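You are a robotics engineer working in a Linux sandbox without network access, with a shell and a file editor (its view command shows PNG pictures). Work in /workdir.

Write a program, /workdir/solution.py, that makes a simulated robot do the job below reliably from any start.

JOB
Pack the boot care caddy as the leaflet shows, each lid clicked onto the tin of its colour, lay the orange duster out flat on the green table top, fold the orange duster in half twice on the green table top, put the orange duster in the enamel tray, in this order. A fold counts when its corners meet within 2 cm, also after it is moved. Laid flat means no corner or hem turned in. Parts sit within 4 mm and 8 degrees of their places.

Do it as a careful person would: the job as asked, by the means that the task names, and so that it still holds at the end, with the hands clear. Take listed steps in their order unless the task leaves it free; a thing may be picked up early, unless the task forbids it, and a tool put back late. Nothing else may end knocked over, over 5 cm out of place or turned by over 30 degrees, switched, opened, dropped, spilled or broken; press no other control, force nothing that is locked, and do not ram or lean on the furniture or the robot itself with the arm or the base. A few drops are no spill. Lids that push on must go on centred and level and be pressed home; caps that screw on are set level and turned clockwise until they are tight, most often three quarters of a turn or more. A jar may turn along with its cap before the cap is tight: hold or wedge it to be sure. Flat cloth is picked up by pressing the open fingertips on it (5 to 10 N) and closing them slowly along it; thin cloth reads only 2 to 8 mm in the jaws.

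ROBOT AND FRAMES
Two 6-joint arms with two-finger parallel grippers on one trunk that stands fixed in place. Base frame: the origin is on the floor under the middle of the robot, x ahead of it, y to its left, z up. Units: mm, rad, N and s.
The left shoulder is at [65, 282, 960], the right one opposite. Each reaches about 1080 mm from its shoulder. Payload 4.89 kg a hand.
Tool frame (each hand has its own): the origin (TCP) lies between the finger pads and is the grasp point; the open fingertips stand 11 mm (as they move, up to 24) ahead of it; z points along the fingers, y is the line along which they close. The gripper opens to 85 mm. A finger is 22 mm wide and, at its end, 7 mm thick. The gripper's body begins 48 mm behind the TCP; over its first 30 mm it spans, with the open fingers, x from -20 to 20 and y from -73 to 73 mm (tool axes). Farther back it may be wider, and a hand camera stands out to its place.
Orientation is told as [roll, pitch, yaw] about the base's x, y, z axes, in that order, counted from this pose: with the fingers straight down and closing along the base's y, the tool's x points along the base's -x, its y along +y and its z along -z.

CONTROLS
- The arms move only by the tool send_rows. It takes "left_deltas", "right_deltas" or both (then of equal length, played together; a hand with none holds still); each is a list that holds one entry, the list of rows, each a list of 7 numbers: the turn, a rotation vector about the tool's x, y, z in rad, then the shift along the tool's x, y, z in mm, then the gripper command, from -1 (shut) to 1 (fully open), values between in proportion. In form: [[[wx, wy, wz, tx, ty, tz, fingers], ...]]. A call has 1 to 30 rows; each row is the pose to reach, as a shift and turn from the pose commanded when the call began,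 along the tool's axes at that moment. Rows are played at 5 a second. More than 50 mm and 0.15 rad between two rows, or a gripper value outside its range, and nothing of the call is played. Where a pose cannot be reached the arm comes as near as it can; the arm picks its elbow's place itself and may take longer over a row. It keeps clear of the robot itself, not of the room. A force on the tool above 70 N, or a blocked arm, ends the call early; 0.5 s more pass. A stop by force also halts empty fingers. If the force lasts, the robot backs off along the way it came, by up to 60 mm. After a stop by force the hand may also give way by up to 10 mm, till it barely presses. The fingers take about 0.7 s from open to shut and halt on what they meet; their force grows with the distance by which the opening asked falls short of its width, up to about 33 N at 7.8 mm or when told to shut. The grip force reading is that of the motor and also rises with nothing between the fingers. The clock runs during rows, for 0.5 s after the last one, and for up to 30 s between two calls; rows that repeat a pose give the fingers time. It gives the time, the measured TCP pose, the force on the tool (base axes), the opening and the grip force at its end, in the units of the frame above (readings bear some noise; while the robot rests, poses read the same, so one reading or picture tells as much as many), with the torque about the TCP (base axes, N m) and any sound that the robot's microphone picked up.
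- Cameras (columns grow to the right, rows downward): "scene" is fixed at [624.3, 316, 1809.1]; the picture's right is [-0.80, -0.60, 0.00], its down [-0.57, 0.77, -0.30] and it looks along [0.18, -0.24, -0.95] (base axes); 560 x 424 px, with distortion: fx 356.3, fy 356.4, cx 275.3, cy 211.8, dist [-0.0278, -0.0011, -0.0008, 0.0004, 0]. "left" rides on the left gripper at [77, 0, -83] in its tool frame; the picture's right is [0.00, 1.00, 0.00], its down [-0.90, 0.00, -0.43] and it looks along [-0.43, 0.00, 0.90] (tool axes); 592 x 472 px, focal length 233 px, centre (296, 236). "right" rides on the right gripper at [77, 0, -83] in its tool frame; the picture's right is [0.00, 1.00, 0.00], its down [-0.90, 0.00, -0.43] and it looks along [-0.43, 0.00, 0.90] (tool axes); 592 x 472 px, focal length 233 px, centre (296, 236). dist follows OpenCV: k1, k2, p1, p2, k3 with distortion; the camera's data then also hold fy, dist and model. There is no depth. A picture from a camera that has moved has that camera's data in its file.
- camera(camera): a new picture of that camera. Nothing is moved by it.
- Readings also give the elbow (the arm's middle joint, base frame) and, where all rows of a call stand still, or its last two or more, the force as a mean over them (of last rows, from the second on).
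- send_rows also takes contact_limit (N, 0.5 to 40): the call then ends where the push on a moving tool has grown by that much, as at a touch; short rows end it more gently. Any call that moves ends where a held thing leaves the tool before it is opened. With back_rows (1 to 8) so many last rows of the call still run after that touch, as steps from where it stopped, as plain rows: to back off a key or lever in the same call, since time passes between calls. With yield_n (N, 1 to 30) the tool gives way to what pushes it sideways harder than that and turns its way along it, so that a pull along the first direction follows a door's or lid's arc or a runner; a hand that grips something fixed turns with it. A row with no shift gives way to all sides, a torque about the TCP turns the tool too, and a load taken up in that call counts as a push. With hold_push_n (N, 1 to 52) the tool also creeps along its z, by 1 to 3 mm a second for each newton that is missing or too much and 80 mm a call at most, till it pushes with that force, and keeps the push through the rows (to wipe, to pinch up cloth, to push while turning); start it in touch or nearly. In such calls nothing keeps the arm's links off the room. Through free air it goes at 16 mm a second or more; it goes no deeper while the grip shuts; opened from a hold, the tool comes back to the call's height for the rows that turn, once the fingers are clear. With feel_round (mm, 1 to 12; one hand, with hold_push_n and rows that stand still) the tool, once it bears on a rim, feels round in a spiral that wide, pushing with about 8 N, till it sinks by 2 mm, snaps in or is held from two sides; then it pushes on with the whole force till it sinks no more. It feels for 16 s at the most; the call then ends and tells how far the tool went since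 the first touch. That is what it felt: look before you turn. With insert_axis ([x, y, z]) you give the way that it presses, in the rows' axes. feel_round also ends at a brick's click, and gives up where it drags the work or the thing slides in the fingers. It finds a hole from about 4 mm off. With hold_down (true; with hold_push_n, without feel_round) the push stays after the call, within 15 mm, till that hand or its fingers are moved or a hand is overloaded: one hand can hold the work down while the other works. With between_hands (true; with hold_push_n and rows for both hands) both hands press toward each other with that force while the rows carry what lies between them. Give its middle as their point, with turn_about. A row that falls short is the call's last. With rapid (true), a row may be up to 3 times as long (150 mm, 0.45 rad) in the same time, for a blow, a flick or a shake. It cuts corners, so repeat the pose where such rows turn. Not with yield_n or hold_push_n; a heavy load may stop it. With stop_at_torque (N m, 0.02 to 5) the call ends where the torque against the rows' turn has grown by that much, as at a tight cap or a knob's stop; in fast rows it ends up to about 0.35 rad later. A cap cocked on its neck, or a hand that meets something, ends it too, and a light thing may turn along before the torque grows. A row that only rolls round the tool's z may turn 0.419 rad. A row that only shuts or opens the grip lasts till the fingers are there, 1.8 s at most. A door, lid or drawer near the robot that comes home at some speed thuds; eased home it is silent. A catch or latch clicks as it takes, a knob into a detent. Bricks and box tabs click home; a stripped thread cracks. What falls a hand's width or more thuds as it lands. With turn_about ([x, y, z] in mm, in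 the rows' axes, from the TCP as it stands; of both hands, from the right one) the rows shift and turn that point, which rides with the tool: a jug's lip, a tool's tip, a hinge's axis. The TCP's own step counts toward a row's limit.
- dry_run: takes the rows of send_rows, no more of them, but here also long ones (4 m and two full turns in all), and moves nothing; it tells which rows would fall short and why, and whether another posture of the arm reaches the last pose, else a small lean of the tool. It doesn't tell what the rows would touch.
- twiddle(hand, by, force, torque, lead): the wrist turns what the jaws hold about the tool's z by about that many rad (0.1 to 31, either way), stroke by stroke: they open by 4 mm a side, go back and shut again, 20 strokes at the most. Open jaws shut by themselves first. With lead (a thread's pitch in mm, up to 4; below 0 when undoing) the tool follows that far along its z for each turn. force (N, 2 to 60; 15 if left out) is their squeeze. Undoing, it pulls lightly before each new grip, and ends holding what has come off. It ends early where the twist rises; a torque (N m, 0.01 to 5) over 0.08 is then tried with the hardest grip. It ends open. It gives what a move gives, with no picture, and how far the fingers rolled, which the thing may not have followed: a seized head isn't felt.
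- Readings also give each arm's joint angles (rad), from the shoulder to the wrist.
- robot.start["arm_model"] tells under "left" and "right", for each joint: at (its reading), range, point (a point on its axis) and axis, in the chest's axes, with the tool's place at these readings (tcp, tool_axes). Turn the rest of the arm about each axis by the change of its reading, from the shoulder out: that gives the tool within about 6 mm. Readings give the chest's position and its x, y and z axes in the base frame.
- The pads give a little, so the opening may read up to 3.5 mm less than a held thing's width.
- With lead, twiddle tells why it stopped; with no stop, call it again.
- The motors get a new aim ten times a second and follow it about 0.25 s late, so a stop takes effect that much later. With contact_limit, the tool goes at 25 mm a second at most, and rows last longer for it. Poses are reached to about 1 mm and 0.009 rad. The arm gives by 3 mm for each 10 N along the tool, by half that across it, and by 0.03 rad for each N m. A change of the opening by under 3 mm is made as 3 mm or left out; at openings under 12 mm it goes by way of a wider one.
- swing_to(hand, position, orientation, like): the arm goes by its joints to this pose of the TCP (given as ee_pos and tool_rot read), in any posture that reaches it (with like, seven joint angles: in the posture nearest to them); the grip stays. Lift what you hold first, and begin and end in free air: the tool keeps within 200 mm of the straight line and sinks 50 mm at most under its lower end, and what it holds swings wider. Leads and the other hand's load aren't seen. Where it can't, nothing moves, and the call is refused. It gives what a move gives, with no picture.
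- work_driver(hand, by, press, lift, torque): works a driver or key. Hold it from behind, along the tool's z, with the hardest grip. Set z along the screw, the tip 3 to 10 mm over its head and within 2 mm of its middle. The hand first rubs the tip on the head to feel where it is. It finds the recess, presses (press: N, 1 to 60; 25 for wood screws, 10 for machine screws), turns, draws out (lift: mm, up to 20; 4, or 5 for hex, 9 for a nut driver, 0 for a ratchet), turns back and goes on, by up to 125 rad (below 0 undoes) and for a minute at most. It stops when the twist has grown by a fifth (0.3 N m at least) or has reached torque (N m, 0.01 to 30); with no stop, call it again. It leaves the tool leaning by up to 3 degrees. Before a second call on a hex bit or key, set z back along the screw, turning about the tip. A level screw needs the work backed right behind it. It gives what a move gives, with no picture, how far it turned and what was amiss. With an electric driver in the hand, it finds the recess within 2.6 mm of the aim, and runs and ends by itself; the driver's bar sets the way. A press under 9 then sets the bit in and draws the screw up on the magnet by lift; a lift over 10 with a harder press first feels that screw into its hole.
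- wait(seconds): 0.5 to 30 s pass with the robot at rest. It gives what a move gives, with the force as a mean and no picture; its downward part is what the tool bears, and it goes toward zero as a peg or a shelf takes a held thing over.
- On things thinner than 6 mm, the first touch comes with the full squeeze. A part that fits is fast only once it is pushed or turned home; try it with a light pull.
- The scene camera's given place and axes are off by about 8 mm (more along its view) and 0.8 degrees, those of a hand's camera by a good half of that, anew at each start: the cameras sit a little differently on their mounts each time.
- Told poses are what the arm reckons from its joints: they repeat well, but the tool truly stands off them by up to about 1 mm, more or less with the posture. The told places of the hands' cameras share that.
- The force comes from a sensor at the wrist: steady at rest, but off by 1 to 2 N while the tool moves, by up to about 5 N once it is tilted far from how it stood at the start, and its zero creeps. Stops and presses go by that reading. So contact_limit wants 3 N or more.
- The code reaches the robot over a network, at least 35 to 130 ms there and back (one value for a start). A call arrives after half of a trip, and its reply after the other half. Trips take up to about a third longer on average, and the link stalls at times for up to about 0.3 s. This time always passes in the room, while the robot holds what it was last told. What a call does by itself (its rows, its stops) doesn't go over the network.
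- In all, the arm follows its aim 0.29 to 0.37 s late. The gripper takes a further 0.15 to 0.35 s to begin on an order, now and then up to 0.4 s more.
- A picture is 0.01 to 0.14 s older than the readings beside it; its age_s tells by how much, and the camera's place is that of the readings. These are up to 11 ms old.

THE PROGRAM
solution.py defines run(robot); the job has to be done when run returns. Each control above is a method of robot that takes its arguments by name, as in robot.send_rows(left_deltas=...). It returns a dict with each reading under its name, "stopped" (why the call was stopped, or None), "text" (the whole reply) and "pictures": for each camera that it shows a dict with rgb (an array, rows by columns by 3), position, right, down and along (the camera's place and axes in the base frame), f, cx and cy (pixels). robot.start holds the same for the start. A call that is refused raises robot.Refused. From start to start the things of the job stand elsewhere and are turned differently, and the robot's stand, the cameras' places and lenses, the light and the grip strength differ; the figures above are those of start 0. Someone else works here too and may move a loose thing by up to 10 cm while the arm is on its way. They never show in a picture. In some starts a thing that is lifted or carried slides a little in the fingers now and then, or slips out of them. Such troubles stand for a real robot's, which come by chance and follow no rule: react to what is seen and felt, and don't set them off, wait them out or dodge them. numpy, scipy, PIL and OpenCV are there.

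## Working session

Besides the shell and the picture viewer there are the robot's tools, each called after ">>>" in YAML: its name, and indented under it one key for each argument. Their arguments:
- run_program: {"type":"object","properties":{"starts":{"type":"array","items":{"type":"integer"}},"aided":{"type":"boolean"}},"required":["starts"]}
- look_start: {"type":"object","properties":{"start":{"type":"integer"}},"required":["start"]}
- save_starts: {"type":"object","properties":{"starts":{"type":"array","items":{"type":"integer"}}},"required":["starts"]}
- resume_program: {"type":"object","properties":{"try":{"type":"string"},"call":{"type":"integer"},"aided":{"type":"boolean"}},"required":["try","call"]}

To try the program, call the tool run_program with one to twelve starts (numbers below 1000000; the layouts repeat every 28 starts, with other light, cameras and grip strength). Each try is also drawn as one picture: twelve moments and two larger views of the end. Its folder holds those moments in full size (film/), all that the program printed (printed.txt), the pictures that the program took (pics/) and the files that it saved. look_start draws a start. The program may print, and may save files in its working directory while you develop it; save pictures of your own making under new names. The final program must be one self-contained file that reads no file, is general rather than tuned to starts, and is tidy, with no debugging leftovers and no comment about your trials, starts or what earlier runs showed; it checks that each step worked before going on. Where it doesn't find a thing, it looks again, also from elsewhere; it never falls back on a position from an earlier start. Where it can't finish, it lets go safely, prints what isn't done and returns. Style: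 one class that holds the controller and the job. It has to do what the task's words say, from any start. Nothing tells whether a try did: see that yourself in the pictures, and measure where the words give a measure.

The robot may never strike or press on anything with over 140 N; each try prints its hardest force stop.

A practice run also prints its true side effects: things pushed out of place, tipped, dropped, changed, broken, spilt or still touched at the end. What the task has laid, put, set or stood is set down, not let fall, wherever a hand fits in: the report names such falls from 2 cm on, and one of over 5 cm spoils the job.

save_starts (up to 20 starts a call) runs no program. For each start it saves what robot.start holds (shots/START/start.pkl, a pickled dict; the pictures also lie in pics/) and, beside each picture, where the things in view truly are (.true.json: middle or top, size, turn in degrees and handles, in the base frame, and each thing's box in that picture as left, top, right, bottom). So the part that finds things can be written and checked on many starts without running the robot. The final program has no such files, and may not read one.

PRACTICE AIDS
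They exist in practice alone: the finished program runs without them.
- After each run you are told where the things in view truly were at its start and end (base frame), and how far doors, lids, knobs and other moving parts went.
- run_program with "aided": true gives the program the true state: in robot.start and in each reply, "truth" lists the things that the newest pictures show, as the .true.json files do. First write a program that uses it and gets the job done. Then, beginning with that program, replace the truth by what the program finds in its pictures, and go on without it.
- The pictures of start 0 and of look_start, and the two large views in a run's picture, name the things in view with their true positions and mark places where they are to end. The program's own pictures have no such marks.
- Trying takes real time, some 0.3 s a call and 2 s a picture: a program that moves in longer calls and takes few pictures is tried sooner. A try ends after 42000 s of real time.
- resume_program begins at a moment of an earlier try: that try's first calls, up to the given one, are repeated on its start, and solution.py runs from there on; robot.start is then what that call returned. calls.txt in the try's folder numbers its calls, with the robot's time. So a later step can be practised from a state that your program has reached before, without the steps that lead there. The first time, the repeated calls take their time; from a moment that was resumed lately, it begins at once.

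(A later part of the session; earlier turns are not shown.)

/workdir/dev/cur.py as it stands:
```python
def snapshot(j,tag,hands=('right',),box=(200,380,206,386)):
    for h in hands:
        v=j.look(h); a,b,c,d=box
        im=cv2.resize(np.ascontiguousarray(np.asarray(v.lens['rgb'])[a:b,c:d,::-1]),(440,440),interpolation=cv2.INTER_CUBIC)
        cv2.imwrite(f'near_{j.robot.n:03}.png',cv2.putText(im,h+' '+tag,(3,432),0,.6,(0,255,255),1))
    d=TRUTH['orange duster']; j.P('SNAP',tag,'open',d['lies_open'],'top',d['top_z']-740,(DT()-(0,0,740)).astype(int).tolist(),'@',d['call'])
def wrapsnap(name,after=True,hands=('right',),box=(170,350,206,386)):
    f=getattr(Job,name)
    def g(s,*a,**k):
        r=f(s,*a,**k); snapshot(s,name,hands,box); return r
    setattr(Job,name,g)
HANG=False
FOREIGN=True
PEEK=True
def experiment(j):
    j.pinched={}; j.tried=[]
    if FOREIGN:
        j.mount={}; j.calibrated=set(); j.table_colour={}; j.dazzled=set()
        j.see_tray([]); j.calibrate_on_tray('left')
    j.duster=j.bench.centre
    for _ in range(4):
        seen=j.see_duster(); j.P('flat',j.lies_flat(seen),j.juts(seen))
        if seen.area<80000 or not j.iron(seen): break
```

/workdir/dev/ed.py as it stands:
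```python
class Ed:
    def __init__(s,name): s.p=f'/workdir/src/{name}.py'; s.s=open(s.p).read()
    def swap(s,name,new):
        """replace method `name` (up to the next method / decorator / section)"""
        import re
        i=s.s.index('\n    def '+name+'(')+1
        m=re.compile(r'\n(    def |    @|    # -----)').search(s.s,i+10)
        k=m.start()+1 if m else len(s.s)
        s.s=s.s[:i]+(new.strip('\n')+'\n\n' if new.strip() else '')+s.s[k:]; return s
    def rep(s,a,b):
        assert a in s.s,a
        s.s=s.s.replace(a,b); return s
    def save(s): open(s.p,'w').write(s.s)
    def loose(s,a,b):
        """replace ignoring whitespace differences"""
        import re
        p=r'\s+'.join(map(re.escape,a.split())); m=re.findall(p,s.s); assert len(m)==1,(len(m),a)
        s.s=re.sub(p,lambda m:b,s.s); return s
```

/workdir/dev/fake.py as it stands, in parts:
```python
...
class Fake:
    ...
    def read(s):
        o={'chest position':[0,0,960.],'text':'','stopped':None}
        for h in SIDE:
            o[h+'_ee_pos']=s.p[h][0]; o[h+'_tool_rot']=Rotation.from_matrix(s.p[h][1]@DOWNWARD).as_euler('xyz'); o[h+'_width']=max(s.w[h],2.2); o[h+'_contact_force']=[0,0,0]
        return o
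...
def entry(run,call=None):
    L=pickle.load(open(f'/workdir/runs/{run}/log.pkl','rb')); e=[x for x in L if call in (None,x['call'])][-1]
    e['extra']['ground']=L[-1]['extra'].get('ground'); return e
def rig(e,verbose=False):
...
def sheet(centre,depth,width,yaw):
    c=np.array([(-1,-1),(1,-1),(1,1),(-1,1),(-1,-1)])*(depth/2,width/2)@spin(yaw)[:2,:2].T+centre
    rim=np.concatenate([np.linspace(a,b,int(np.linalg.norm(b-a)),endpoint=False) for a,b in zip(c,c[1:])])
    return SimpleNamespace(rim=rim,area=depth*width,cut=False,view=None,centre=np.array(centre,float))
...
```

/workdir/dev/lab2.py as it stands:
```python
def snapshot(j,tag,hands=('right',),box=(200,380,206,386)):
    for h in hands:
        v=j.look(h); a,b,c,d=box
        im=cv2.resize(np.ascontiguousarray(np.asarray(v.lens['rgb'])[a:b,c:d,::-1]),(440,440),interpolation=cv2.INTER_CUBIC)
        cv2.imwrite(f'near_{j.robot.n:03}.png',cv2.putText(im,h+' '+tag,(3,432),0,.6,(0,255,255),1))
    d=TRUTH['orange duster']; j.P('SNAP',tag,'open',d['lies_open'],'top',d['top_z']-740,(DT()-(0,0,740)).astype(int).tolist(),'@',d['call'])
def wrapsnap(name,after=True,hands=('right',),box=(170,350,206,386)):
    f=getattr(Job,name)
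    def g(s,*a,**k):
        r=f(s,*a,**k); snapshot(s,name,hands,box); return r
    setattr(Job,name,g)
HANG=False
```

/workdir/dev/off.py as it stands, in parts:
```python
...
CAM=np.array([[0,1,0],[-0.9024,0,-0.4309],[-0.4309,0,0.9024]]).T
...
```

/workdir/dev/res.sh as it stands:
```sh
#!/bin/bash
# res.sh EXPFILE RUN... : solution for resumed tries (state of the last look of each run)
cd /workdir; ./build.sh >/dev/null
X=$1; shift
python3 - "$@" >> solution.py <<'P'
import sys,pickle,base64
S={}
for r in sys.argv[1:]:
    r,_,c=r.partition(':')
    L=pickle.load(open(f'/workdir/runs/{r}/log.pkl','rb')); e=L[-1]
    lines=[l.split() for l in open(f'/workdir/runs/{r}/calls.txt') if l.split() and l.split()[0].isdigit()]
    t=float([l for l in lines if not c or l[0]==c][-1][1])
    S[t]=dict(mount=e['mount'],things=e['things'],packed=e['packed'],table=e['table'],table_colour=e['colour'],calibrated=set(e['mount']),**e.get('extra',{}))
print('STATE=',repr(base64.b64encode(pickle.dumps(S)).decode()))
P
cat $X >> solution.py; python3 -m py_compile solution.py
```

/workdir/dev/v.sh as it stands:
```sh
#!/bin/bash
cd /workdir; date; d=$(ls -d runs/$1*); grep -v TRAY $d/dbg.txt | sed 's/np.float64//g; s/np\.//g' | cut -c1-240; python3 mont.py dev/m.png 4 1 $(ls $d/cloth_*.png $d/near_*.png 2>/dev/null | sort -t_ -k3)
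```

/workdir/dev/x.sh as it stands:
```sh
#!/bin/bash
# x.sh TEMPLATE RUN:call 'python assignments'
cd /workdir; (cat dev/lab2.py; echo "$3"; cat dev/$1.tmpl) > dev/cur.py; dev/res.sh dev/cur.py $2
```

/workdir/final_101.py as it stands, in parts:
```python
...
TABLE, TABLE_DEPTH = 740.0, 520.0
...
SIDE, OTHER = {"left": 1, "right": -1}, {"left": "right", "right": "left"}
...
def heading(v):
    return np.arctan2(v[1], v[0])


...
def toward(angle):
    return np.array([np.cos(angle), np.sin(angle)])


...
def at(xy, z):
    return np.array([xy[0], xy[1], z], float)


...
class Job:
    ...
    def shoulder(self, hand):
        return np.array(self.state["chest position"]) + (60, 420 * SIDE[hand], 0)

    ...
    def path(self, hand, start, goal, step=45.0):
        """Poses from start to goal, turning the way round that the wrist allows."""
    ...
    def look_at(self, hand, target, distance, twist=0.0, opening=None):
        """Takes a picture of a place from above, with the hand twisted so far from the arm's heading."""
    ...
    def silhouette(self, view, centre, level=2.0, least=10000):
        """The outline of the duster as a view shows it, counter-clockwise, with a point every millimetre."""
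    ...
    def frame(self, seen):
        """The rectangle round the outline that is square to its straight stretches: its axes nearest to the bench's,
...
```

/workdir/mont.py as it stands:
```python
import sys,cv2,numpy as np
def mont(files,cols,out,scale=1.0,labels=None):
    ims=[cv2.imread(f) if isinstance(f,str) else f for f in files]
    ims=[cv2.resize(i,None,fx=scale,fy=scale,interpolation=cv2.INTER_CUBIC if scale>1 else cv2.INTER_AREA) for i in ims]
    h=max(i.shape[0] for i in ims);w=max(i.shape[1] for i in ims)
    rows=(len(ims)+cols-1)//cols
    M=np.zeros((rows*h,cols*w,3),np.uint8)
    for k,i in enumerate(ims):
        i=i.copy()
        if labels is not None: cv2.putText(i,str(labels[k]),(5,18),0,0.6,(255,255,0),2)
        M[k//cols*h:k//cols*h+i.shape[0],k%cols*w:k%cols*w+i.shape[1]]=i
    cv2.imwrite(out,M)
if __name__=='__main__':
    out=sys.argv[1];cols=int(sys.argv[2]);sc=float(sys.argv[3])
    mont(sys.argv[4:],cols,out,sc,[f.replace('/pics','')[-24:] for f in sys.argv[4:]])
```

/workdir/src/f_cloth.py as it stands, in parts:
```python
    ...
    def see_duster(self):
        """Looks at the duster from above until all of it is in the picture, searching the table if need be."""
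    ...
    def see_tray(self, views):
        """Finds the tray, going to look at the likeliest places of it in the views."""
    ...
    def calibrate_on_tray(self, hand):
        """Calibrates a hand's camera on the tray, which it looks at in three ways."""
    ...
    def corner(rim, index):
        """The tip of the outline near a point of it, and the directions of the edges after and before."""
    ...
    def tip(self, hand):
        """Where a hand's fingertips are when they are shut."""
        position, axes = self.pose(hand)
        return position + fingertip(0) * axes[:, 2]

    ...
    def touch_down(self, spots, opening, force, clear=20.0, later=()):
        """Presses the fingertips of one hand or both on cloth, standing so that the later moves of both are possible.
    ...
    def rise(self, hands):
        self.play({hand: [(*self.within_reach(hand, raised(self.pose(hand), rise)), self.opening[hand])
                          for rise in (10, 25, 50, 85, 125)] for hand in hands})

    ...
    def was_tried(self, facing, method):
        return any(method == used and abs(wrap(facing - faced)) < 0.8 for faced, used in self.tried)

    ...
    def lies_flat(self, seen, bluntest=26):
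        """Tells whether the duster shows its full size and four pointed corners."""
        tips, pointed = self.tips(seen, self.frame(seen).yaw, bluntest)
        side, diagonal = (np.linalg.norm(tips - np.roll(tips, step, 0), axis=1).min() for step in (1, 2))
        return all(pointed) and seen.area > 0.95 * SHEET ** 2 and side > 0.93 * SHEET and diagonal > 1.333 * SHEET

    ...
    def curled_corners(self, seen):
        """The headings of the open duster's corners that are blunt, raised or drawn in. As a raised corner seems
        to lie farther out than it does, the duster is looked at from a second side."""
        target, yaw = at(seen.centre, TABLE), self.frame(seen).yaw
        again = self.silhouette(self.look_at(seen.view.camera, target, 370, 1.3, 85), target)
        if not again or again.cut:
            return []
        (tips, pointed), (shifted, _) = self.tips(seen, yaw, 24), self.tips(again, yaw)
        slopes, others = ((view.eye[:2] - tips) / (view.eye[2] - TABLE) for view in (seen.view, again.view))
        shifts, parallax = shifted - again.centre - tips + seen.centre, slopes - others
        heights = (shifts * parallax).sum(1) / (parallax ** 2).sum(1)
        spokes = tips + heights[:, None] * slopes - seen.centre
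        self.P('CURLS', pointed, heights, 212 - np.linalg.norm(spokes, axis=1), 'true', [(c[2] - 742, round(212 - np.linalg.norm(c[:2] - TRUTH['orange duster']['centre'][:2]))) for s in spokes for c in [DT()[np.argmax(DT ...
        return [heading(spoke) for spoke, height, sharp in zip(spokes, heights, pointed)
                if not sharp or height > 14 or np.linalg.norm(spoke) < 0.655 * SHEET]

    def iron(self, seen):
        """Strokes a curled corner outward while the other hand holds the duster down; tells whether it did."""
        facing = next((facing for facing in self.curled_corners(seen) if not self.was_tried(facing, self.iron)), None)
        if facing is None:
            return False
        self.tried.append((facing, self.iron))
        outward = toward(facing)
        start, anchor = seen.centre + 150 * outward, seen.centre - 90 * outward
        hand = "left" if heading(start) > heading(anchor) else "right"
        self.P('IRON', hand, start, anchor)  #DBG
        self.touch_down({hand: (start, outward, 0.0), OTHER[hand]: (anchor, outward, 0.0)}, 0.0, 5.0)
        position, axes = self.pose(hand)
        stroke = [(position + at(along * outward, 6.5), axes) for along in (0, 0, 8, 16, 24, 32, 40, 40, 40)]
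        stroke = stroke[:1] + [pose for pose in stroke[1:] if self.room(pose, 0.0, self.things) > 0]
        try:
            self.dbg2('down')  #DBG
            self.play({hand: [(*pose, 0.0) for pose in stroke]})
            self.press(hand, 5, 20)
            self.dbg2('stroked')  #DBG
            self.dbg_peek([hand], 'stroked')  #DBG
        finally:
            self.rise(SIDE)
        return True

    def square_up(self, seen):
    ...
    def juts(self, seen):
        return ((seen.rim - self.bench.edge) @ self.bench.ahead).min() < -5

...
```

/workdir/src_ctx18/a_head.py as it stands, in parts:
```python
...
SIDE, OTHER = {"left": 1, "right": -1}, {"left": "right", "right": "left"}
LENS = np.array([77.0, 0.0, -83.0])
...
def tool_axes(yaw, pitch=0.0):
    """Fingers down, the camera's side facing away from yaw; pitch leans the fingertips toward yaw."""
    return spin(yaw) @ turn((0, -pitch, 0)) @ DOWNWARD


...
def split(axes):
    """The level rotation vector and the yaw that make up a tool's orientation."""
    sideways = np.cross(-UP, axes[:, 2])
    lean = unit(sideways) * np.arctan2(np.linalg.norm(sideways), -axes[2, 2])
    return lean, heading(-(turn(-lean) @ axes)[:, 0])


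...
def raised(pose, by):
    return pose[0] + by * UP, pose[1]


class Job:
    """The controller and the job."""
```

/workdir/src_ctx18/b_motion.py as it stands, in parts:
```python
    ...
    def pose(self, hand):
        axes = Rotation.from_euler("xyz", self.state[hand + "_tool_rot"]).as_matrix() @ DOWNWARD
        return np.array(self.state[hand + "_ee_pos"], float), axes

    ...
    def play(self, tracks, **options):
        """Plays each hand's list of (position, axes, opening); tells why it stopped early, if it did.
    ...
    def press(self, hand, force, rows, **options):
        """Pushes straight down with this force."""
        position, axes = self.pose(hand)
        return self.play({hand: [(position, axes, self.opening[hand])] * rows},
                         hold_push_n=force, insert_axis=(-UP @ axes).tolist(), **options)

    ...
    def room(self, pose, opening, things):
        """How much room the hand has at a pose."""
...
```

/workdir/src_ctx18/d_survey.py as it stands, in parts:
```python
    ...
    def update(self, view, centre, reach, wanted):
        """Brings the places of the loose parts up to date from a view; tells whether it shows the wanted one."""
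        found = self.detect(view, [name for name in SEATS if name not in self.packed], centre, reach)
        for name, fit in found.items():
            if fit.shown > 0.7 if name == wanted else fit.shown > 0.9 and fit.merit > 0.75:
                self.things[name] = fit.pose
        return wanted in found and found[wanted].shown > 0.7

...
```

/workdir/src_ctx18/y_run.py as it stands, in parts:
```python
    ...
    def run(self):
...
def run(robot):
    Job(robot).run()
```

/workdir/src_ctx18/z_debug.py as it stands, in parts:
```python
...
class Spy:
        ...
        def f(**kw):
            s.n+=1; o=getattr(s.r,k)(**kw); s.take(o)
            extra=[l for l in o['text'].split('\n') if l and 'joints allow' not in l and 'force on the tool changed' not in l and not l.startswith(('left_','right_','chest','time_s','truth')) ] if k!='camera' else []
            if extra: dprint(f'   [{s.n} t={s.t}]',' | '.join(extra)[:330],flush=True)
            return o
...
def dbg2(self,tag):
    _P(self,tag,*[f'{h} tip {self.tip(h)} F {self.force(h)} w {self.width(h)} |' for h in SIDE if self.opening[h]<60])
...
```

>>> resume_program:
  try: "101_start483"
  call: 291
  aided: true

```text
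start 483: the program ran to its end; ended at 586 s after 14 calls; force stops 0; side effects: none; picture: runs/108_start483/film.png
truly, at the start (base frame, mm): boot care caddy middle [920.0, 197.0, 753.0], turned -87.0 degrees; black polish tin middle [727.0, 201.0, 757.0], turned -132.0 degrees; red polish tin middle [748.0, 375.0, 757.0], turned -93.0 degrees; green polish tin middle [731.0, -2.0, 757.0], turned -80.0 degrees; black shoe brush middle [862.0, -13.0, 757.0], turned 97.0 degrees; yellow shoe brush middle [823.0, 370.0, 757.0], turned -90.0 degrees; leather oil bottle middle [808.0, 238.0, 777.0], turned -107.0 degrees; black tin lid middle [721.0, 111.0, 746.0], turned -117.0 degrees; red tin lid middle [656.0, 418.0, 746.0], turned 38.0 degrees; green tin lid middle [696.0, 303.0, 746.0], turned -93.0 degrees; orange duster middle [951.0, -336.0, 763.0], its own corners [[1000.0, -258.0, 744.0], [1024.0, -321.0, 750.0], [863.0, -336.0, 741.0], [894.0, -251.0, 745.0]], 23% lying open; green table top top [850.0, -260.0, 740.0], turned -90.0 degrees; tray top [746.0, -376.0, 744.0], turned -81.0 degrees; enamel tray middle [746.0, -376.0, 752.0], turned -81.0 degrees
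truly, at the end (base frame, mm): boot care caddy middle [961.0, 194.0, 753.0], turned -90.0 degrees; black polish tin middle [982.0, 286.0, 769.0], turned -123.0 degrees; red polish tin middle [982.0, 218.0, 769.0], turned -110.0 degrees; green polish tin middle [982.0, 150.0, 769.0], turned -62.0 degrees; black shoe brush middle [926.0, 253.0, 769.0], turned 92.0 degrees; yellow shoe brush middle [925.0, 131.0, 769.0], turned 88.0 degrees; leather oil bottle middle [982.0, 90.0, 789.0], turned -163.0 degrees; black tin lid middle [982.0, 286.0, 783.0], turned -109.0 degrees; red tin lid middle [982.0, 218.0, 783.0], turned -14.0 degrees; green tin lid middle [982.0, 150.0, 783.0], turned -135.0 degrees; orange duster middle [745.0, -2.0, 741.0], its own corners [[601.0, -152.0, 742.0], [885.0, -143.0, 743.0], [890.0, 146.0, 741.0], [600.0, 136.0, 749.0]], 99% lying open; green table top top [850.0, -260.0, 740.0], turned -90.0 degrees; tray top [746.0, -376.0, 744.0], turned -81.0 degrees; enamel tray middle [746.0, -376.0, 752.0], turned -81.0 degrees; leaflet middle [1133.0, 72.0, 873.0], turned -100.0 degrees
```

```bash
cd /workdir && dev/v.sh 108
```

```text
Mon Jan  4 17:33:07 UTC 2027
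 12 t=583 r=949 CLOTH area 87593 centre [745.2  -2. ] cut False open 0.99 top 751.0 [[601, -152, 742], [885, -143, 743], [890, 146, 741], [600, 136, 749]] @ 12
 12 t=583 r=949 flat True False
```

View /workdir/dev/m.png

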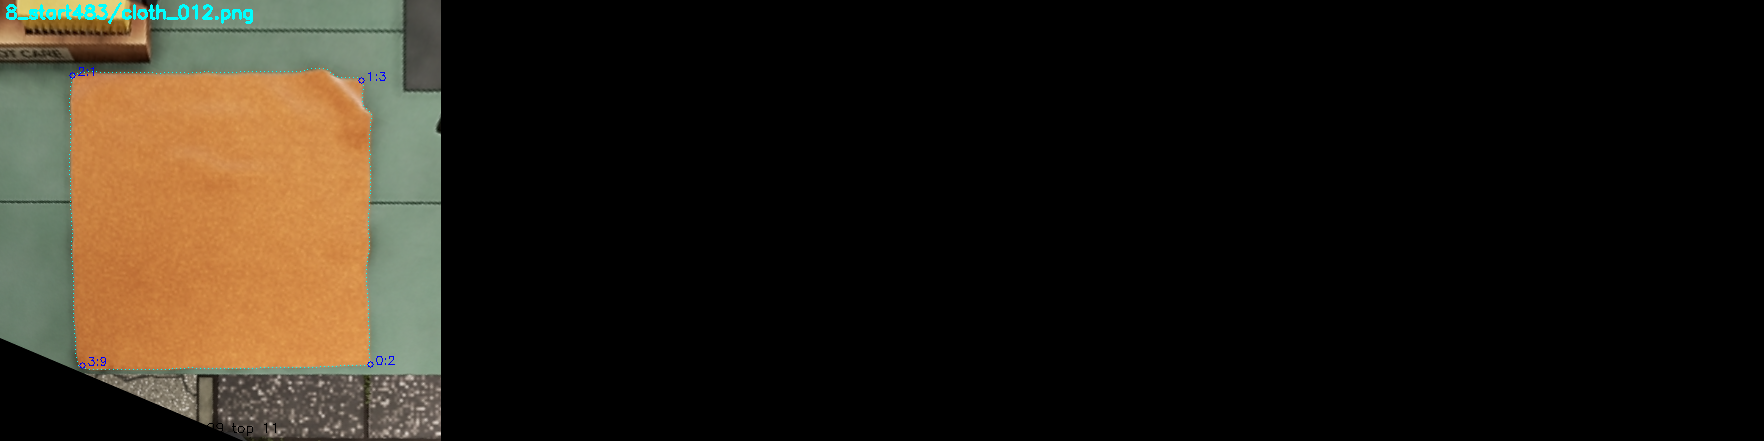

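```bash
cd /workdir && python3 mont.py dev/m.png 2 1 $(ls runs/108*/pics/*.png | tail -2) $(ls runs/107*/pics/*.png | tail -2)
```

```text
(no output)
```

View /workdir/dev/m.png

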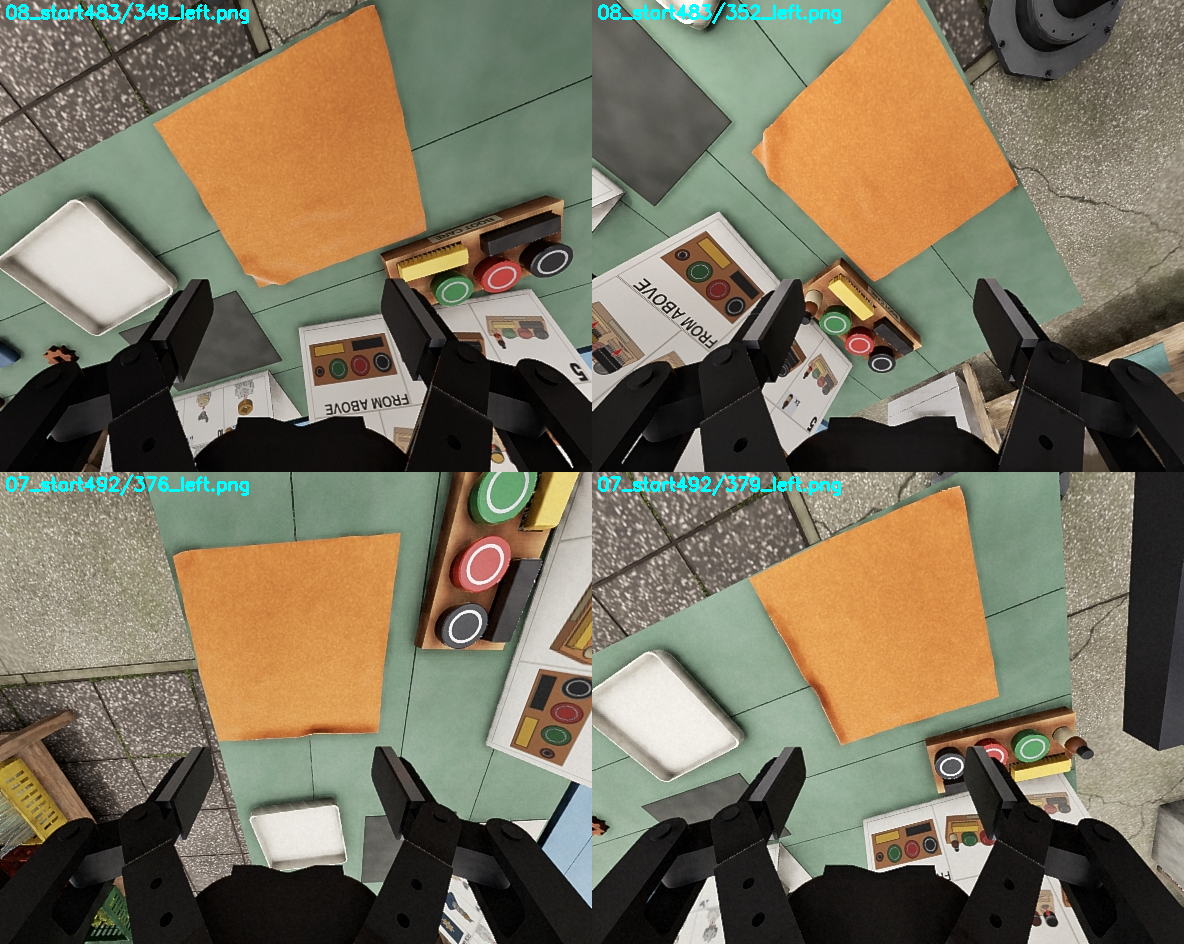

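```bash
cd /workdir && python3 - <<'E'
import sys; sys.path.insert(0,'dev')
from ed import Ed
Ed('f_cloth').rep('''        target, yaw = at(seen.centre, TABLE), self.frame(seen).yaw
        again = self.silhouette(self.look_at(seen.view.camera, target, 370, 1.3, 85), target)
''','''        hand, yaw = seen.view.camera, self.frame(seen).yaw
        beside = seen.centre + 175 * toward(heading(seen.centre - self.shoulder(hand)[:2]) + 1.85 * SIDE[hand])
        again = self.silhouette(self.look_at(hand, at(beside, TABLE), 440, opening=85), seen.centre)
''').save()
E
cat dev/fake.py; sed -n '/def camera_pose/,/^    def /p' final_101.py
```

```text
from off import *
class Fake:
    class Refused(Exception): pass
    def __init__(s,e):
        s.p={h:e['hands'][h][:2] for h in SIDE}; s.w={h:85. for h in SIDE}; s.rows=0; s.calls=0; s.gap=1e9; s.reach=0; s.start=s.read()
    def read(s):
        o={'chest position':[0,0,960.],'text':'','stopped':None}
        for h in SIDE:
            o[h+'_ee_pos']=s.p[h][0]; o[h+'_tool_rot']=Rotation.from_matrix(s.p[h][1]@DOWNWARD).as_euler('xyz'); o[h+'_width']=max(s.w[h],2.2); o[h+'_contact_force']=[0,0,0]
        return o
    def send_rows(s,**k):
        s.calls+=1; tr={}
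        for h in SIDE:
            if h+'_deltas' not in k: continue
            P,A=s.p[h]; rows=k[h+'_deltas'][0]; tr[h]=[]
            for n,r in enumerate(rows):
                q=P+A@r[3:6],A@turn(r[:3])
                d,a=np.linalg.norm(q[0]-s.p[h][0]),Rotation.from_matrix(q[1].T@s.p[h][1]).magnitude()
                if d>50 or a>0.15: raise s.Refused(f'{h} row {n+1} {d:.0f} {a:.2f}')
                s.p[h]=q; s.w[h]=(r[6]+1)*42.5; tr[h].append(q)
                if not s.j.reaches(h,q,-3): s.bad.add((h,s.calls,int(round(s.j.posture(h,q)[0],-1)),*np.round(s.j.posture(h,q)[2:],1).tolist()))
        s.rows+=len(rows)
        s.gap=min(s.gap,min(s.j.gap({**s.p,**{h:t[n] for h,t in tr.items()}}) for n in range(len(rows))))
        return s.read()
def ground(j):
    pl=j.grid((700,0),900,4); loc=pl@j.table.axes[:2,:2]
    bare=np.all((loc>j.table.low)&(loc<j.table.high),-1)
    for n in (CADDY,TRAY):
        p,a=j.things[n]; bare&=distance_to(shape_of(n),(np.dstack([pl,0*bare+TABLE+9])-p)@a)>0
    clear=bare|(loc[...,1]<j.table.low[1]+12)&(loc[...,1]>j.table.low[1]-200)
    j.ground=pl,*(4*(ndimage.distance_transform_edt(f)-ndimage.distance_transform_edt(~f)) for f in (bare,clear))
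def entry(run,call=None):
    L=pickle.load(open(f'/workdir/runs/{run}/log.pkl','rb')); e=[x for x in L if call in (None,x['call'])][-1]
    e['extra']['ground']=L[-1]['extra'].get('ground'); return e
def rig(e,verbose=False):
    f=Fake(e); j=Job(f); f.j=j; f.bad=set()
    j.mount=dict(e['mount']); j.things=dict(e['things']); j.calibrated=set(j.mount); j.packed=list(e['packed']); j.table=e['table']; j.table_colour=dict(e['colour'])
    j.bench=e['extra']['bench']; j.duster=e['extra']['duster']; j.ground=e['extra'].get('ground')
    j.bench.facing=snap(heading(j.bench.centre),heading(j.bench.ahead)); j.bench.askew=wrap(heading(j.bench.edge)-heading(j.bench.ahead))
    if j.ground is None: ground(j)
    for n in('dbg2','dbg_cloth','dbg_spots','dbg_hang','dbg_round','dbg_raw','P'): setattr(j,n,lambda *a:None)
    if verbose: j.P=lambda *a:print('   ',*a)
    j.look=lambda c:None
    return j,f,None
def sheet(centre,depth,width,yaw):
    c=np.array([(-1,-1),(1,-1),(1,1),(-1,1),(-1,-1)])*(depth/2,width/2)@spin(yaw)[:2,:2].T+centre
    rim=np.concatenate([np.linspace(a,b,int(np.linalg.norm(b-a)),endpoint=False) for a,b in zip(c,c[1:])])
    return SimpleNamespace(rim=rim,area=depth*width,cut=False,view=None,centre=np.array(centre,float))
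def trial(name,j,f,fn):
    f.rows=f.calls=0; f.gap=1e9; f.bad=set(); t=time.time()
    try: fn(); r='ok'
    except (RuntimeError,Fake.Refused) as x:
        import traceback; r=f'FAIL {x} {[q.name for q in traceback.extract_tb(x.__traceback__)][2:]}'
    print(f'{name}: {r} time {f.rows*.2+f.calls*.65:.0f}s gap {f.gap:.0f} cpu {time.time()-t:.1f} {sorted(f.bad)[:4] or ""}')
    def camera_pose(self, view, mount):
        axes = np.array([view.lens[key] for key in ("right", "down", "along")], float).T
        return np.array(view.lens["position"], float) + axes @ mount[:3], axes @ turn(mount[3:])

    def aim(self, view):
```

```bash
cd /workdir/dev && cat > t95.py <<'E'
import sys; sys.path.insert(0,'/workdir/dev')
from fake import *
from multiprocessing import Pool
def one(run):
    try: e=entry(run); j,f,_=rig(e)
    except Exception as x: return f'{run} no state'
    b=j.bench; a=heading(b.ahead); j.dbg_peek=lambda *a:None; out=[run[-3:]]
    s=sheet(b.centre,300,300,a); s.view=SimpleNamespace(camera='left')
    def home():
        f.p={h:(at(j.shoulder(h)+(400,0,0),TABLE+290),tool_axes(0)) for h in SIDE}; f.w={h:85. for h in SIDE}; j.state.update(f.read()); j.opening=dict(f.w)
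    for hand in SIDE:
        home(); j.dazzled={OTHER[hand]}; j.duster=s.centre; j.silhouette=lambda *a:s; j.see_duster(); p0=j.pose(hand); j.silhouette=lambda *a:None
        s.view.camera=hand; f.bad=set(); f.gap=1e9; Job.curled_corners(j,s); P,R=j.pose(hand); eye=P+R@LENS
        q=(np.c_[s.rim,np.full(len(s.rim),TABLE)]-eye)@(R@CAM); px=q[:,:2]/q[:,2:]*233+(296,236)
        out.append(f'{hand[0]} base {np.linalg.norm((eye-p0[0]-p0[1]@LENS)[:2]):.0f} x{px[:,0].min():.0f}-{px[:,0].max():.0f} y{px[:,1].min():.0f}-{px[:,1].max():.0f} g{f.gap:.0f}{"BAD"*bool(f.bad)}')
    j.dazzled=set()
    for k in range(4):
        home(); j.duster=s.centre; j.silhouette=lambda *a:s; j.see_duster(); j.silhouette=lambda *a:None; s.view.camera='left'; Job.curled_corners(j,s)
        j.tried=[]; j.curled_corners=lambda s:[a+(2*k+1)*np.pi/4]; f.bad=set(); f.gap=1e9; got=[]
        j.press=lambda h,*a:got.append((np.linalg.norm(j.tip(h)[:2]-s.centre),j.room(j.pose(h),0.,j.things),np.degrees(np.arccos(-j.pose(h)[1][2,2]-1e-9))))
        try: j.iron(s); out.append('r%.0f room%.0f t%.0f'%got[0]+f' g{f.gap:.0f}{"BAD"*bool(f.bad)}')
        except Exception as x: out.append('FAIL '+str(x)[:20])
    return ' | '.join(out)
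R={}
for d in sorted(glob.glob('/workdir/runs/087*')+glob.glob('/workdir/runs/09[45]_start4*')+glob.glob('/workdir/runs/100*')): R[int(d.split('start')[1])%28]=d.split('/')[-1]
for l in Pool(2).imap(one,[R[k] for k in sorted(R)]): print(l,flush=True)
E
time python3 t95.py
```

```text
095_start420 no state
095_start421 no state
095_start422 no state
095_start423 no state
095_start424 no state
095_start425 no state
095_start426 no state
095_start427 no state
094_start400 no state
094_start401 no state
087_start374 no state
094_start403 no state
094_start405 no state
100_start435 no state
100_start464 no state
094_start410 no state
100_start439 no state
094_start412 no state
100_start441 no state
094_start414 no state
100_start443 no state
100_start444 no state
100_start445 no state
100_start446 no state
095_start419 no state
real	0m0.824s
user	0m0.788s
sys	0m0.213s
```

```bash
cd /workdir/dev && sed -i "s/'text':'','stopped':None}/'text':'','stopped':None,'pictures':{}}/" fake.py && sed -i "s/return f'{run} no state'/return f'{run} no state {x!r}'/" t95.py && time python3 t95.py
```

```text
420 | l base 153 x76-290 y43-239 g475 | r base 154 x293-521 y31-249 g391 | r190 room23 t0 g99 | r190 room435 t0 g120 | r190 room26 t0 g106 | r190 room46 t0 g114
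421 | l base 154 x73-295 y36-245 g428 | r base 154 x297-519 y37-244 g437 | r190 room18 t0 g107 | r190 room433 t0 g114 | r190 room433 t0 g115 | r190 room164 t0 g106
422 | l base 154 x73-295 y37-245 g432 | r base 154 x297-519 y37-245 g433 | r190 room29 t0 g107 | r190 room434 t0 g114 | r190 room36 t0 g114 | r190 room46 t0 g107
423 | l base 153 x74-292 y40-242 g458 | r base 154 x295-520 y33-247 g407 | r190 room12 t0 g102 | r190 room437 t0 g118 | r190 room16 t0 g110 | r190 room46 t0 g111
424 | l base 154 x73-295 y36-244 g429 | r base 154 x297-519 y36-244 g429 | r190 room7 t0 g107 | r190 room443 t0 g114 | r190 room443 t0 g114 | r190 room174 t0 g107
425 | l base 153 x74-292 y40-242 g456 | r base 154 x295-520 y33-247 g408 | r190 room18 t0 g102 | r190 room437 t0 g118 | r190 room40 t0 g110 | r190 room64 t0 g111
426 | l base 154 x73-295 y37-244 g433 | r base 154 x297-519 y36-245 g431 | r190 room27 t0 g106 | r190 room433 t0 g115 | r190 room433 t0 g114 | r190 room164 t0 g107
427 | l base 154 x72-296 y34-246 g414 | r base 153 x299-518 y39-243 g449 | r190 room2 t0 g110 | r190 room435 t0 g111 | r190 room435 t0 g117 | r190 room167 t0 g104
400 | l base 153 x74-292 y40-242 g459 | r base 154 x295-520 y33-247 g407 | r190 room21 t0 g102 | r190 room425 t0 g118 | r190 room61 t0 g110 | r190 room157 t0 g111
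401 | l base 154 x73-295 y37-244 g434 | r base 154 x297-519 y36-245 g432 | r190 room53 t0 g106 | r190 room437 t0 g115 | r190 room78 t0 g114 | r190 room168 t0 g107
374 | l base 154 x73-296 y35-246 g423 | r base 154 x298-518 y38-243 g443 | r190 room25 t0 g108 | r190 room437 t0 g113 | r190 room437 t0 g116 | r190 room168 t0 g105
403 | l base 154 x73-296 y36-245 g424 | r base 154 x298-519 y37-244 g438 | r190 room2 t0 g108 | r190 room433 t0 g113 | r190 room44 t0 g115 | r190 room62 t0 g106
405 | l base 153 x74-293 y40-242 g455 | r base 154 x295-520 y34-247 g411 | r190 room10 t0 g103 | r190 room427 t0 g118 | r190 room19 t0 g110 | r190 room42 t0 g111
435 | l base 154 x73-296 y35-246 g422 | r base 154 x298-518 y38-243 g443 | r190 room24 t0 g108 | r190 room433 t0 g113 | r190 room48 t0 g116 | r190 room47 t0 g105
464 | l base 142 x102-312 y-21-232 g574 | r base 154 x278-520 y4-259 g104 | r190 room40 t0 g120 | r190 room429 t0 g75 | r190 room429 t0 g120 | r190 room130 t0 g67
410 | l base 154 x73-295 y37-244 g433 | r base 154 x297-519 y36-245 g432 | r190 room34 t0 g106 | r190 room432 t0 g115 | r190 room80 t0 g114 | r190 room163 t0 g107
439 | l base 152 x79-286 y50-234 g515 | r base 154 x290-526 y24-250 g352 | r190 room32 t0 g92 | r190 room431 t0 g120 | r190 room24 t0 g99 | r190 room56 t0 g120
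412 | l base 154 x73-295 y36-245 g424 | r base 154 x298-519 y37-244 g441 | r190 room25 t0 g108 | r190 room437 t0 g113 | r190 room51 t0 g115 | r190 room169 t0 g106
441 | l base 154 x73-295 y37-244 g434 | r base 154 x297-519 y36-245 g431 | r190 room26 t0 g106 | r190 room432 t0 g115 | r190 room432 t0 g114 | r190 room164 t0 g107
094_start414 no state AttributeError("'NoneType' object has no attribute 'centre'")
443 | l base 154 x74-294 y38-243 g442 | r base 154 x296-519 y35-246 g424 | r190 room16 t0 g105 | r190 room431 t0 g116 | r190 room52 t0 g113 | r190 room163 t0 g108
444 | l base 154 x73-295 y37-244 g433 | r base 154 x297-519 y36-245 g431 | r190 room53 t0 g106 | r190 room438 t0 g115 | r190 room438 t0 g114 | r190 room169 t0 g107
445 | l base 154 x73-296 y35-246 g421 | r base 154 x298-518 y38-243 g442 | r190 room1 t0 g108 | r190 room438 t0 g113 | r190 room438 t0 g116 | r190 room170 t0 g105
446 | l base 143 x102-316 y-25-237 g613 | r base 154 x278-520 y3-258 g78 | r190 room20 t0 g120 | r190 room433 t0 g66 | r190 room433 t0 g120 | r190 room76 t0 g59
419 | l base 155 x71-299 y31-250 g383 | r base 153 x303-516 y44-238 g485 | r190 room19 t0 g115 | r190 room432 t0 g105 | r190 room66 t0 g120 | r190 room163 t0 g98
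real	0m11.847s
user	0m22.630s
sys	0m0.243s
```

```bash
cd /workdir && python3 - <<'E'
import sys; sys.path.insert(0,'dev')
from ed import Ed
(Ed('f_cloth').rep('toward(heading(seen.centre - self.shoulder(hand)[:2]) + 1.85 * SIDE[hand])','toward(heading(seen.view.axes[:, 1]) + 1.85 * SIDE[hand])')
 .swap('iron','''
    def iron(self, seen):
        """Strokes a curled corner outward just over the table and presses it down, while the other hand holds
        the duster in place. Tells whether there was such a corner."""
        facing = next((facing for facing in self.curled_corners(seen) if not self.was_tried(facing, self.iron)), None)
        if facing is None:
            return False
        self.tried.append((facing, self.iron))
        outward = toward(facing)
        start, anchor = seen.centre + 150 * outward, seen.centre - 90 * outward
        hand = "left" if heading(start) > heading(anchor) else "right"
        self.P('IRON', hand, start, anchor)  #DBG
        self.touch_down({hand: (start, outward, 0.0), OTHER[hand]: (anchor, outward, 0.0)}, 0.0, 5.0)
        position, axes = raised(self.pose(hand), 7)
        stroke = [(position + at(along * outward, 0), axes) for along in (8, 16, 24, 32, 40, 40, 40)]
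        stroke = [(position, axes)] * 2 + [pose for pose in stroke if self.room(pose, 0.0, self.things) > 4]
        try:
            self.play({hand: [(*pose, 0.0) for pose in stroke]})
            self.dbg2('stroked')  #DBG
            self.press(hand, 5, 20)
        finally:
            self.rise(SIDE)
        return True
''').save())
E
cd dev; sed -i "s/s.view.camera=hand; f.bad/s.view.camera=hand; s.view.axes=p0[1]@CAM; f.bad/; s/s.view.camera='left'; Job/s.view.camera='left'; s.view.axes=j.pose('left')[1]@CAM; Job/" t95.py; python3 t95.py | grep "^4\(20\|27\|03\|64\|39\|45\|46\|19\)"; cd ..; cat > dev/x38.tmpl <<'E'
def experiment(j):
    j.pinched={}; j.tried=[]
    if FOREIGN:
        j.mount={}; j.calibrated=set(); j.table_colour={}; j.dazzled=set()
        j.see_tray([]); j.calibrate_on_tray('left')
    j.duster=j.bench.centre
    cc=j.curled_corners
    j.curled_corners=lambda s:cc(s)+FORCE
    for _ in range(4):
        seen=j.see_duster(); j.P('flat',j.lies_flat(seen),j.juts(seen))
        if seen.area<80000 or not j.iron(seen): break
E
dev/x.sh x38 095_start427 'FOREIGN=True;FORCE=[-0.785,2.37]'
```

```text
420 | l base 152 x83-290 y69-252 g473 | r base 153 x293-513 y56-261 g389 | r190 room23 t0 g99 | r190 room435 t0 g120 | r190 room26 t0 g106 | r190 room46 t0 g114
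427 | l base 153 x80-296 y59-258 g412 | r base 152 x299-511 y64-255 g446 | r182 room8 t0 g110 | r190 room436 t0 g111 | r190 room436 t0 g117 | r190 room167 t0 g104
403 | l base 153 x80-295 y61-257 g422 | r base 152 x298-511 y62-256 g436 | r182 room8 t0 g108 | r190 room433 t0 g113 | r190 room44 t0 g115 | r190 room62 t0 g106
464 | l base 137 x108-306 y20-252 g573 | r base 153 x279-514 y31-271 g106 | r190 room40 t0 g120 | r190 room429 t0 g75 | r190 room429 t0 g120 | r190 room130 t0 g67
439 | l base 151 x86-285 y75-248 g513 | r base 154 x290-514 y52-264 g352 | r190 room32 t0 g92 | r190 room431 t0 g120 | r190 room24 t0 g99 | r190 room56 t0 g120
445 | l base 153 x80-295 y60-258 g419 | r base 152 x299-511 y63-256 g440 | r182 room5 t0 g108 | r190 room438 t0 g113 | r190 room438 t0 g116 | r190 room170 t0 g105
446 | l base 139 x103-310 y16-256 g611 | r base 154 x278-512 y33-272 g78 | r190 room20 t0 g120 | r190 room433 t0 g66 | r190 room433 t0 g120 | r190 room76 t0 g59
419 | l base 154 x78-299 y55-261 g380 | r base 152 x303-508 y70-251 g484 | r190 room19 t0 g115 | r190 room432 t0 g105 | r190 room67 t0 g120 | r190 room163 t0 g98
```

>>> resume_program:
  try: "101_start483"
  call: 291
  aided: true

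```text
start 483: the program ran to its end; ended at 648 s after 40 calls; force stops 0; side effects: none; picture: runs/109_start483/film.png
truly, at the start (base frame, mm): boot care caddy middle [920.0, 197.0, 753.0], turned -87.0 degrees; black polish tin middle [727.0, 201.0, 757.0], turned -132.0 degrees; red polish tin middle [748.0, 375.0, 757.0], turned -93.0 degrees; green polish tin middle [731.0, -2.0, 757.0], turned -80.0 degrees; black shoe brush middle [862.0, -13.0, 757.0], turned 97.0 degrees; yellow shoe brush middle [823.0, 370.0, 757.0], turned -90.0 degrees; leather oil bottle middle [808.0, 238.0, 777.0], turned -107.0 degrees; black tin lid middle [721.0, 111.0, 746.0], turned -117.0 degrees; red tin lid middle [656.0, 418.0, 746.0], turned 38.0 degrees; green tin lid middle [696.0, 303.0, 746.0], turned -93.0 degrees; orange duster middle [951.0, -336.0, 763.0], its own corners [[1000.0, -258.0, 744.0], [1024.0, -321.0, 750.0], [863.0, -336.0, 741.0], [894.0, -251.0, 745.0]], 23% lying open; green table top top [850.0, -260.0, 740.0], turned -90.0 degrees; tray top [746.0, -376.0, 744.0], turned -81.0 degrees; enamel tray middle [746.0, -376.0, 752.0], turned -81.0 degrees
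truly, at the end (base frame, mm): boot care caddy middle [961.0, 194.0, 753.0], turned -90.0 degrees; black polish tin middle [982.0, 286.0, 769.0], turned -123.0 degrees; red polish tin middle [982.0, 218.0, 769.0], turned -110.0 degrees; green polish tin middle [982.0, 150.0, 769.0], turned -62.0 degrees; black shoe brush middle [926.0, 253.0, 769.0], turned 92.0 degrees; yellow shoe brush middle [925.0, 131.0, 769.0], turned 88.0 degrees; leather oil bottle middle [982.0, 90.0, 789.0], turned -163.0 degrees; black tin lid middle [982.0, 286.0, 783.0], turned -109.0 degrees; red tin lid middle [982.0, 218.0, 783.0], turned -14.0 degrees; green tin lid middle [982.0, 150.0, 783.0], turned -135.0 degrees; orange duster middle [745.0, -2.0, 741.0], its own corners [[600.0, -152.0, 742.0], [891.0, -144.0, 744.0], [890.0, 146.0, 741.0], [600.0, 137.0, 749.0]], 99% lying open; green table top top [850.0, -260.0, 740.0], turned -90.0 degrees; tray top [746.0, -376.0, 744.0], turned -81.0 degrees; enamel tray middle [746.0, -376.0, 752.0], turned -81.0 degrees
```

```bash
cd /workdir && dev/v.sh 109
```

```text
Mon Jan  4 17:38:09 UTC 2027
 12 t=583 r=20 CLOTH area 87556 centre [745.1  -2. ] cut False open 0.99 top 751.0 [[601, -152, 742], [885, -143, 743], [890, 146, 741], [600, 136, 749]] @ 12
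 12 t=583 r=20 flat True False
 14 t=585 r=22 CURLS [True_, True_, True_, True_] [ 0.4 -0.1  4.7  1. ] [13.   5.8 10.8  5.5] true [((1.0), 13), ((-1.0), 5), ((7.0), 12), ((0.0), 4)]
 14 t=585 r=22 IRON right [ 851.2 -108. ] [681.4  61.6]
 14 t=585 r=22 stance {'right': (45, 0), 'left': (45, 0)} 2
 20 t=600 r=45 stroked left tip [682.5  61.3 739.5] F [-1.7  0.8  6.4] w 0.0 | right tip [ 879.2 -136.8  745.3] F [-0.1 -0.3  0.2] w 0.0 |
 25 t=614 r=72 CLOTH area 88045 centre [745.7  -2.8] cut False open 0.99 top 749.0 [[600, -152, 742], [891, -144, 744], [890, 146, 741], [600, 136, 749]] @ 25
 25 t=614 r=72 flat True False
 27 t=617 r=75 CURLS [True_, True_, True_, True_] [ 3.1 -0.2  6.9  0.5] [11.   5.7 10.8  4. ] true [((2.0), 8), ((-1.0), 5), ((7.0), 12), ((0.0), 3)]
 27 t=617 r=75 IRON left [638.2 101.8] [810.2 -65.6]
 27 t=617 r=75 stance {'left': (46, 0), 'right': (46, 0)} 2
 33 t=632 r=96 stroked left tip [608.8 129.4 744.1] F [ 0.1 -0.6 -0.1] w 0.0 | right tip [810.5 -65.6 740.4] F [-1.2 -0.2  6.5] w 0.0 |
 38 t=645 r=119 CLOTH area 88155 centre [745.7  -2.8] cut False open 0.99 top 749.0 [[600, -152, 742], [891, -144, 744], [890, 146, 741], [600, 137, 749]] @ 38
 38 t=645 r=119 flat True False
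 40 t=647 r=121 CURLS [True_, True_, True_, True_] [ 0.2  0.5  3.6 -0.3] [8.4 5.6 9.8 3.6] true [((2.0), 8), ((-1.0), 5), ((7.0), 11), ((0.0), 3)]
```

View /workdir/dev/m.png

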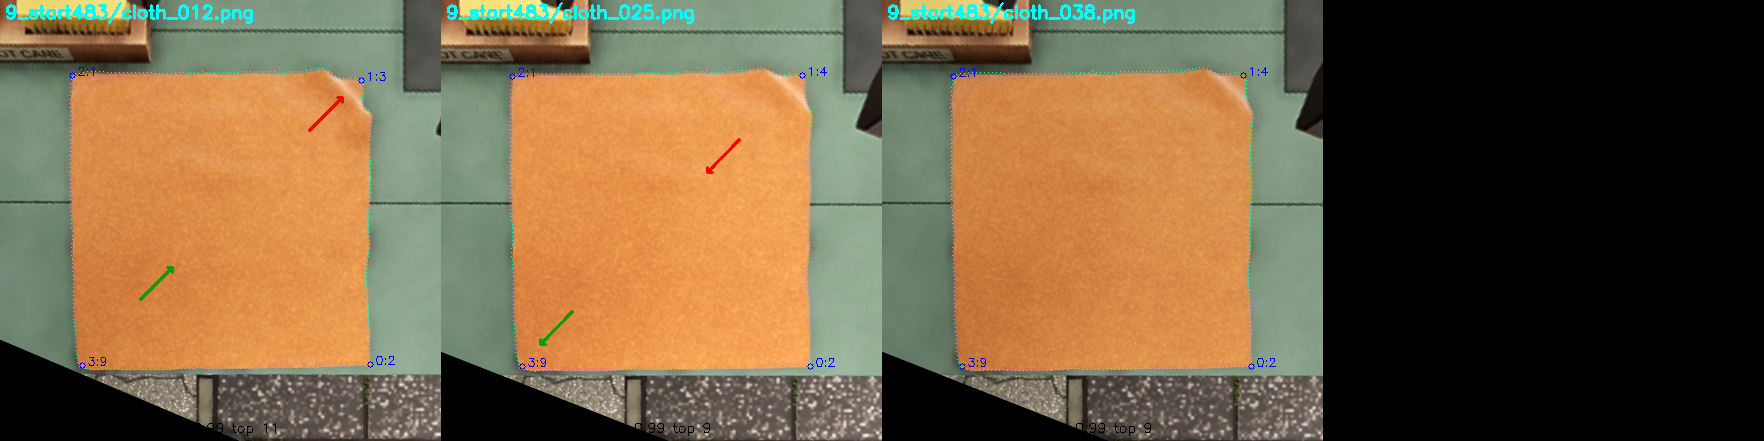

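```bash
cd /workdir && sed -i 's/not sharp or height > 14 or/not sharp or height > 12 or/' src/f_cloth.py && ./build.sh final && python3 dev/lint.py; diff final_101.py solution.py; ./build.sh
```

```text
2500 solution.py
long def locate 49
undefined set()
self unused set() self undefined set()
2501 Counter()
[]
no doc ['__init__', 'project', 'run', 'misfit', 'merit', 'station']
2140c2140
<     def lies_flat(self, seen):
---
>     def lies_flat(self, seen, bluntest=26):
2142c2142
<         tips, pointed = self.tips(seen, self.frame(seen).yaw)
---
>         tips, pointed = self.tips(seen, self.frame(seen).yaw, bluntest)
2160a2161,2197
>     def curled_corners(self, seen):
>         """The headings of the open duster's corners that are blunt, raised or drawn in. As a raised corner seems
>         to lie farther out than it does, the duster is looked at from a second side."""
>         hand, yaw = seen.view.camera, self.frame(seen).yaw
>         beside = seen.centre + 175 * toward(heading(seen.view.axes[:, 1]) + 1.85 * SIDE[hand])
>         again = self.silhouette(self.look_at(hand, at(beside, TABLE), 440, opening=85), seen.centre)
>         if not again or again.cut:
>             return []
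>         (tips, pointed), (shifted, _) = self.tips(seen, yaw, 24), self.tips(again, yaw)
>         slopes, others = ((view.eye[:2] - tips) / (view.eye[2] - TABLE) for view in (seen.view, again.view))
>         shifts, parallax = shifted - again.centre - tips + seen.centre, slopes - others
>         heights = (shifts * parallax).sum(1) / (parallax ** 2).sum(1)
>         spokes = tips + heights[:, None] * slopes - seen.centre
>         return [heading(spoke) for spoke, height, sharp in zip(spokes, heights, pointed)
>                 if not sharp or height > 12 or np.linalg.norm(spoke) < 0.655 * SHEET]
> 
>     def iron(self, seen):
>         """Strokes a curled corner outward just over the table and presses it down, while the other hand holds
>         the duster in place. Tells whether there was such a corner."""
>         facing = next((facing for facing in self.curled_corners(seen) if not self.was_tried(facing, self.iron)), None)
>         if facing is None:
>             return False
>         self.tried.append((facing, self.iron))
>         outward = toward(facing)
>         start, anchor = seen.centre + 150 * outward, seen.centre - 90 * outward
>         hand = "left" if heading(start) > heading(anchor) else "right"
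>         self.touch_down({hand: (start, outward, 0.0), OTHER[hand]: (anchor, outward, 0.0)}, 0.0, 5.0)
>         position, axes = raised(self.pose(hand), 7)
>         stroke = [(position + at(along * outward, 0), axes) for along in (8, 16, 24, 32, 40, 40, 40)]
>         stroke = [(position, axes)] * 2 + [pose for pose in stroke if self.room(pose, 0.0, self.things) > 4]
>         try:
>             self.play({hand: [(*pose, 0.0) for pose in stroke]})
>             self.press(hand, 5, 20)
>         finally:
>             self.rise(SIDE)
>         return True
> 
2430a2468,2469
>                 if not done and self.lies_flat(seen, 36) and not self.juts(seen) and self.iron(seen):
>                     continue
2682 solution.py
```

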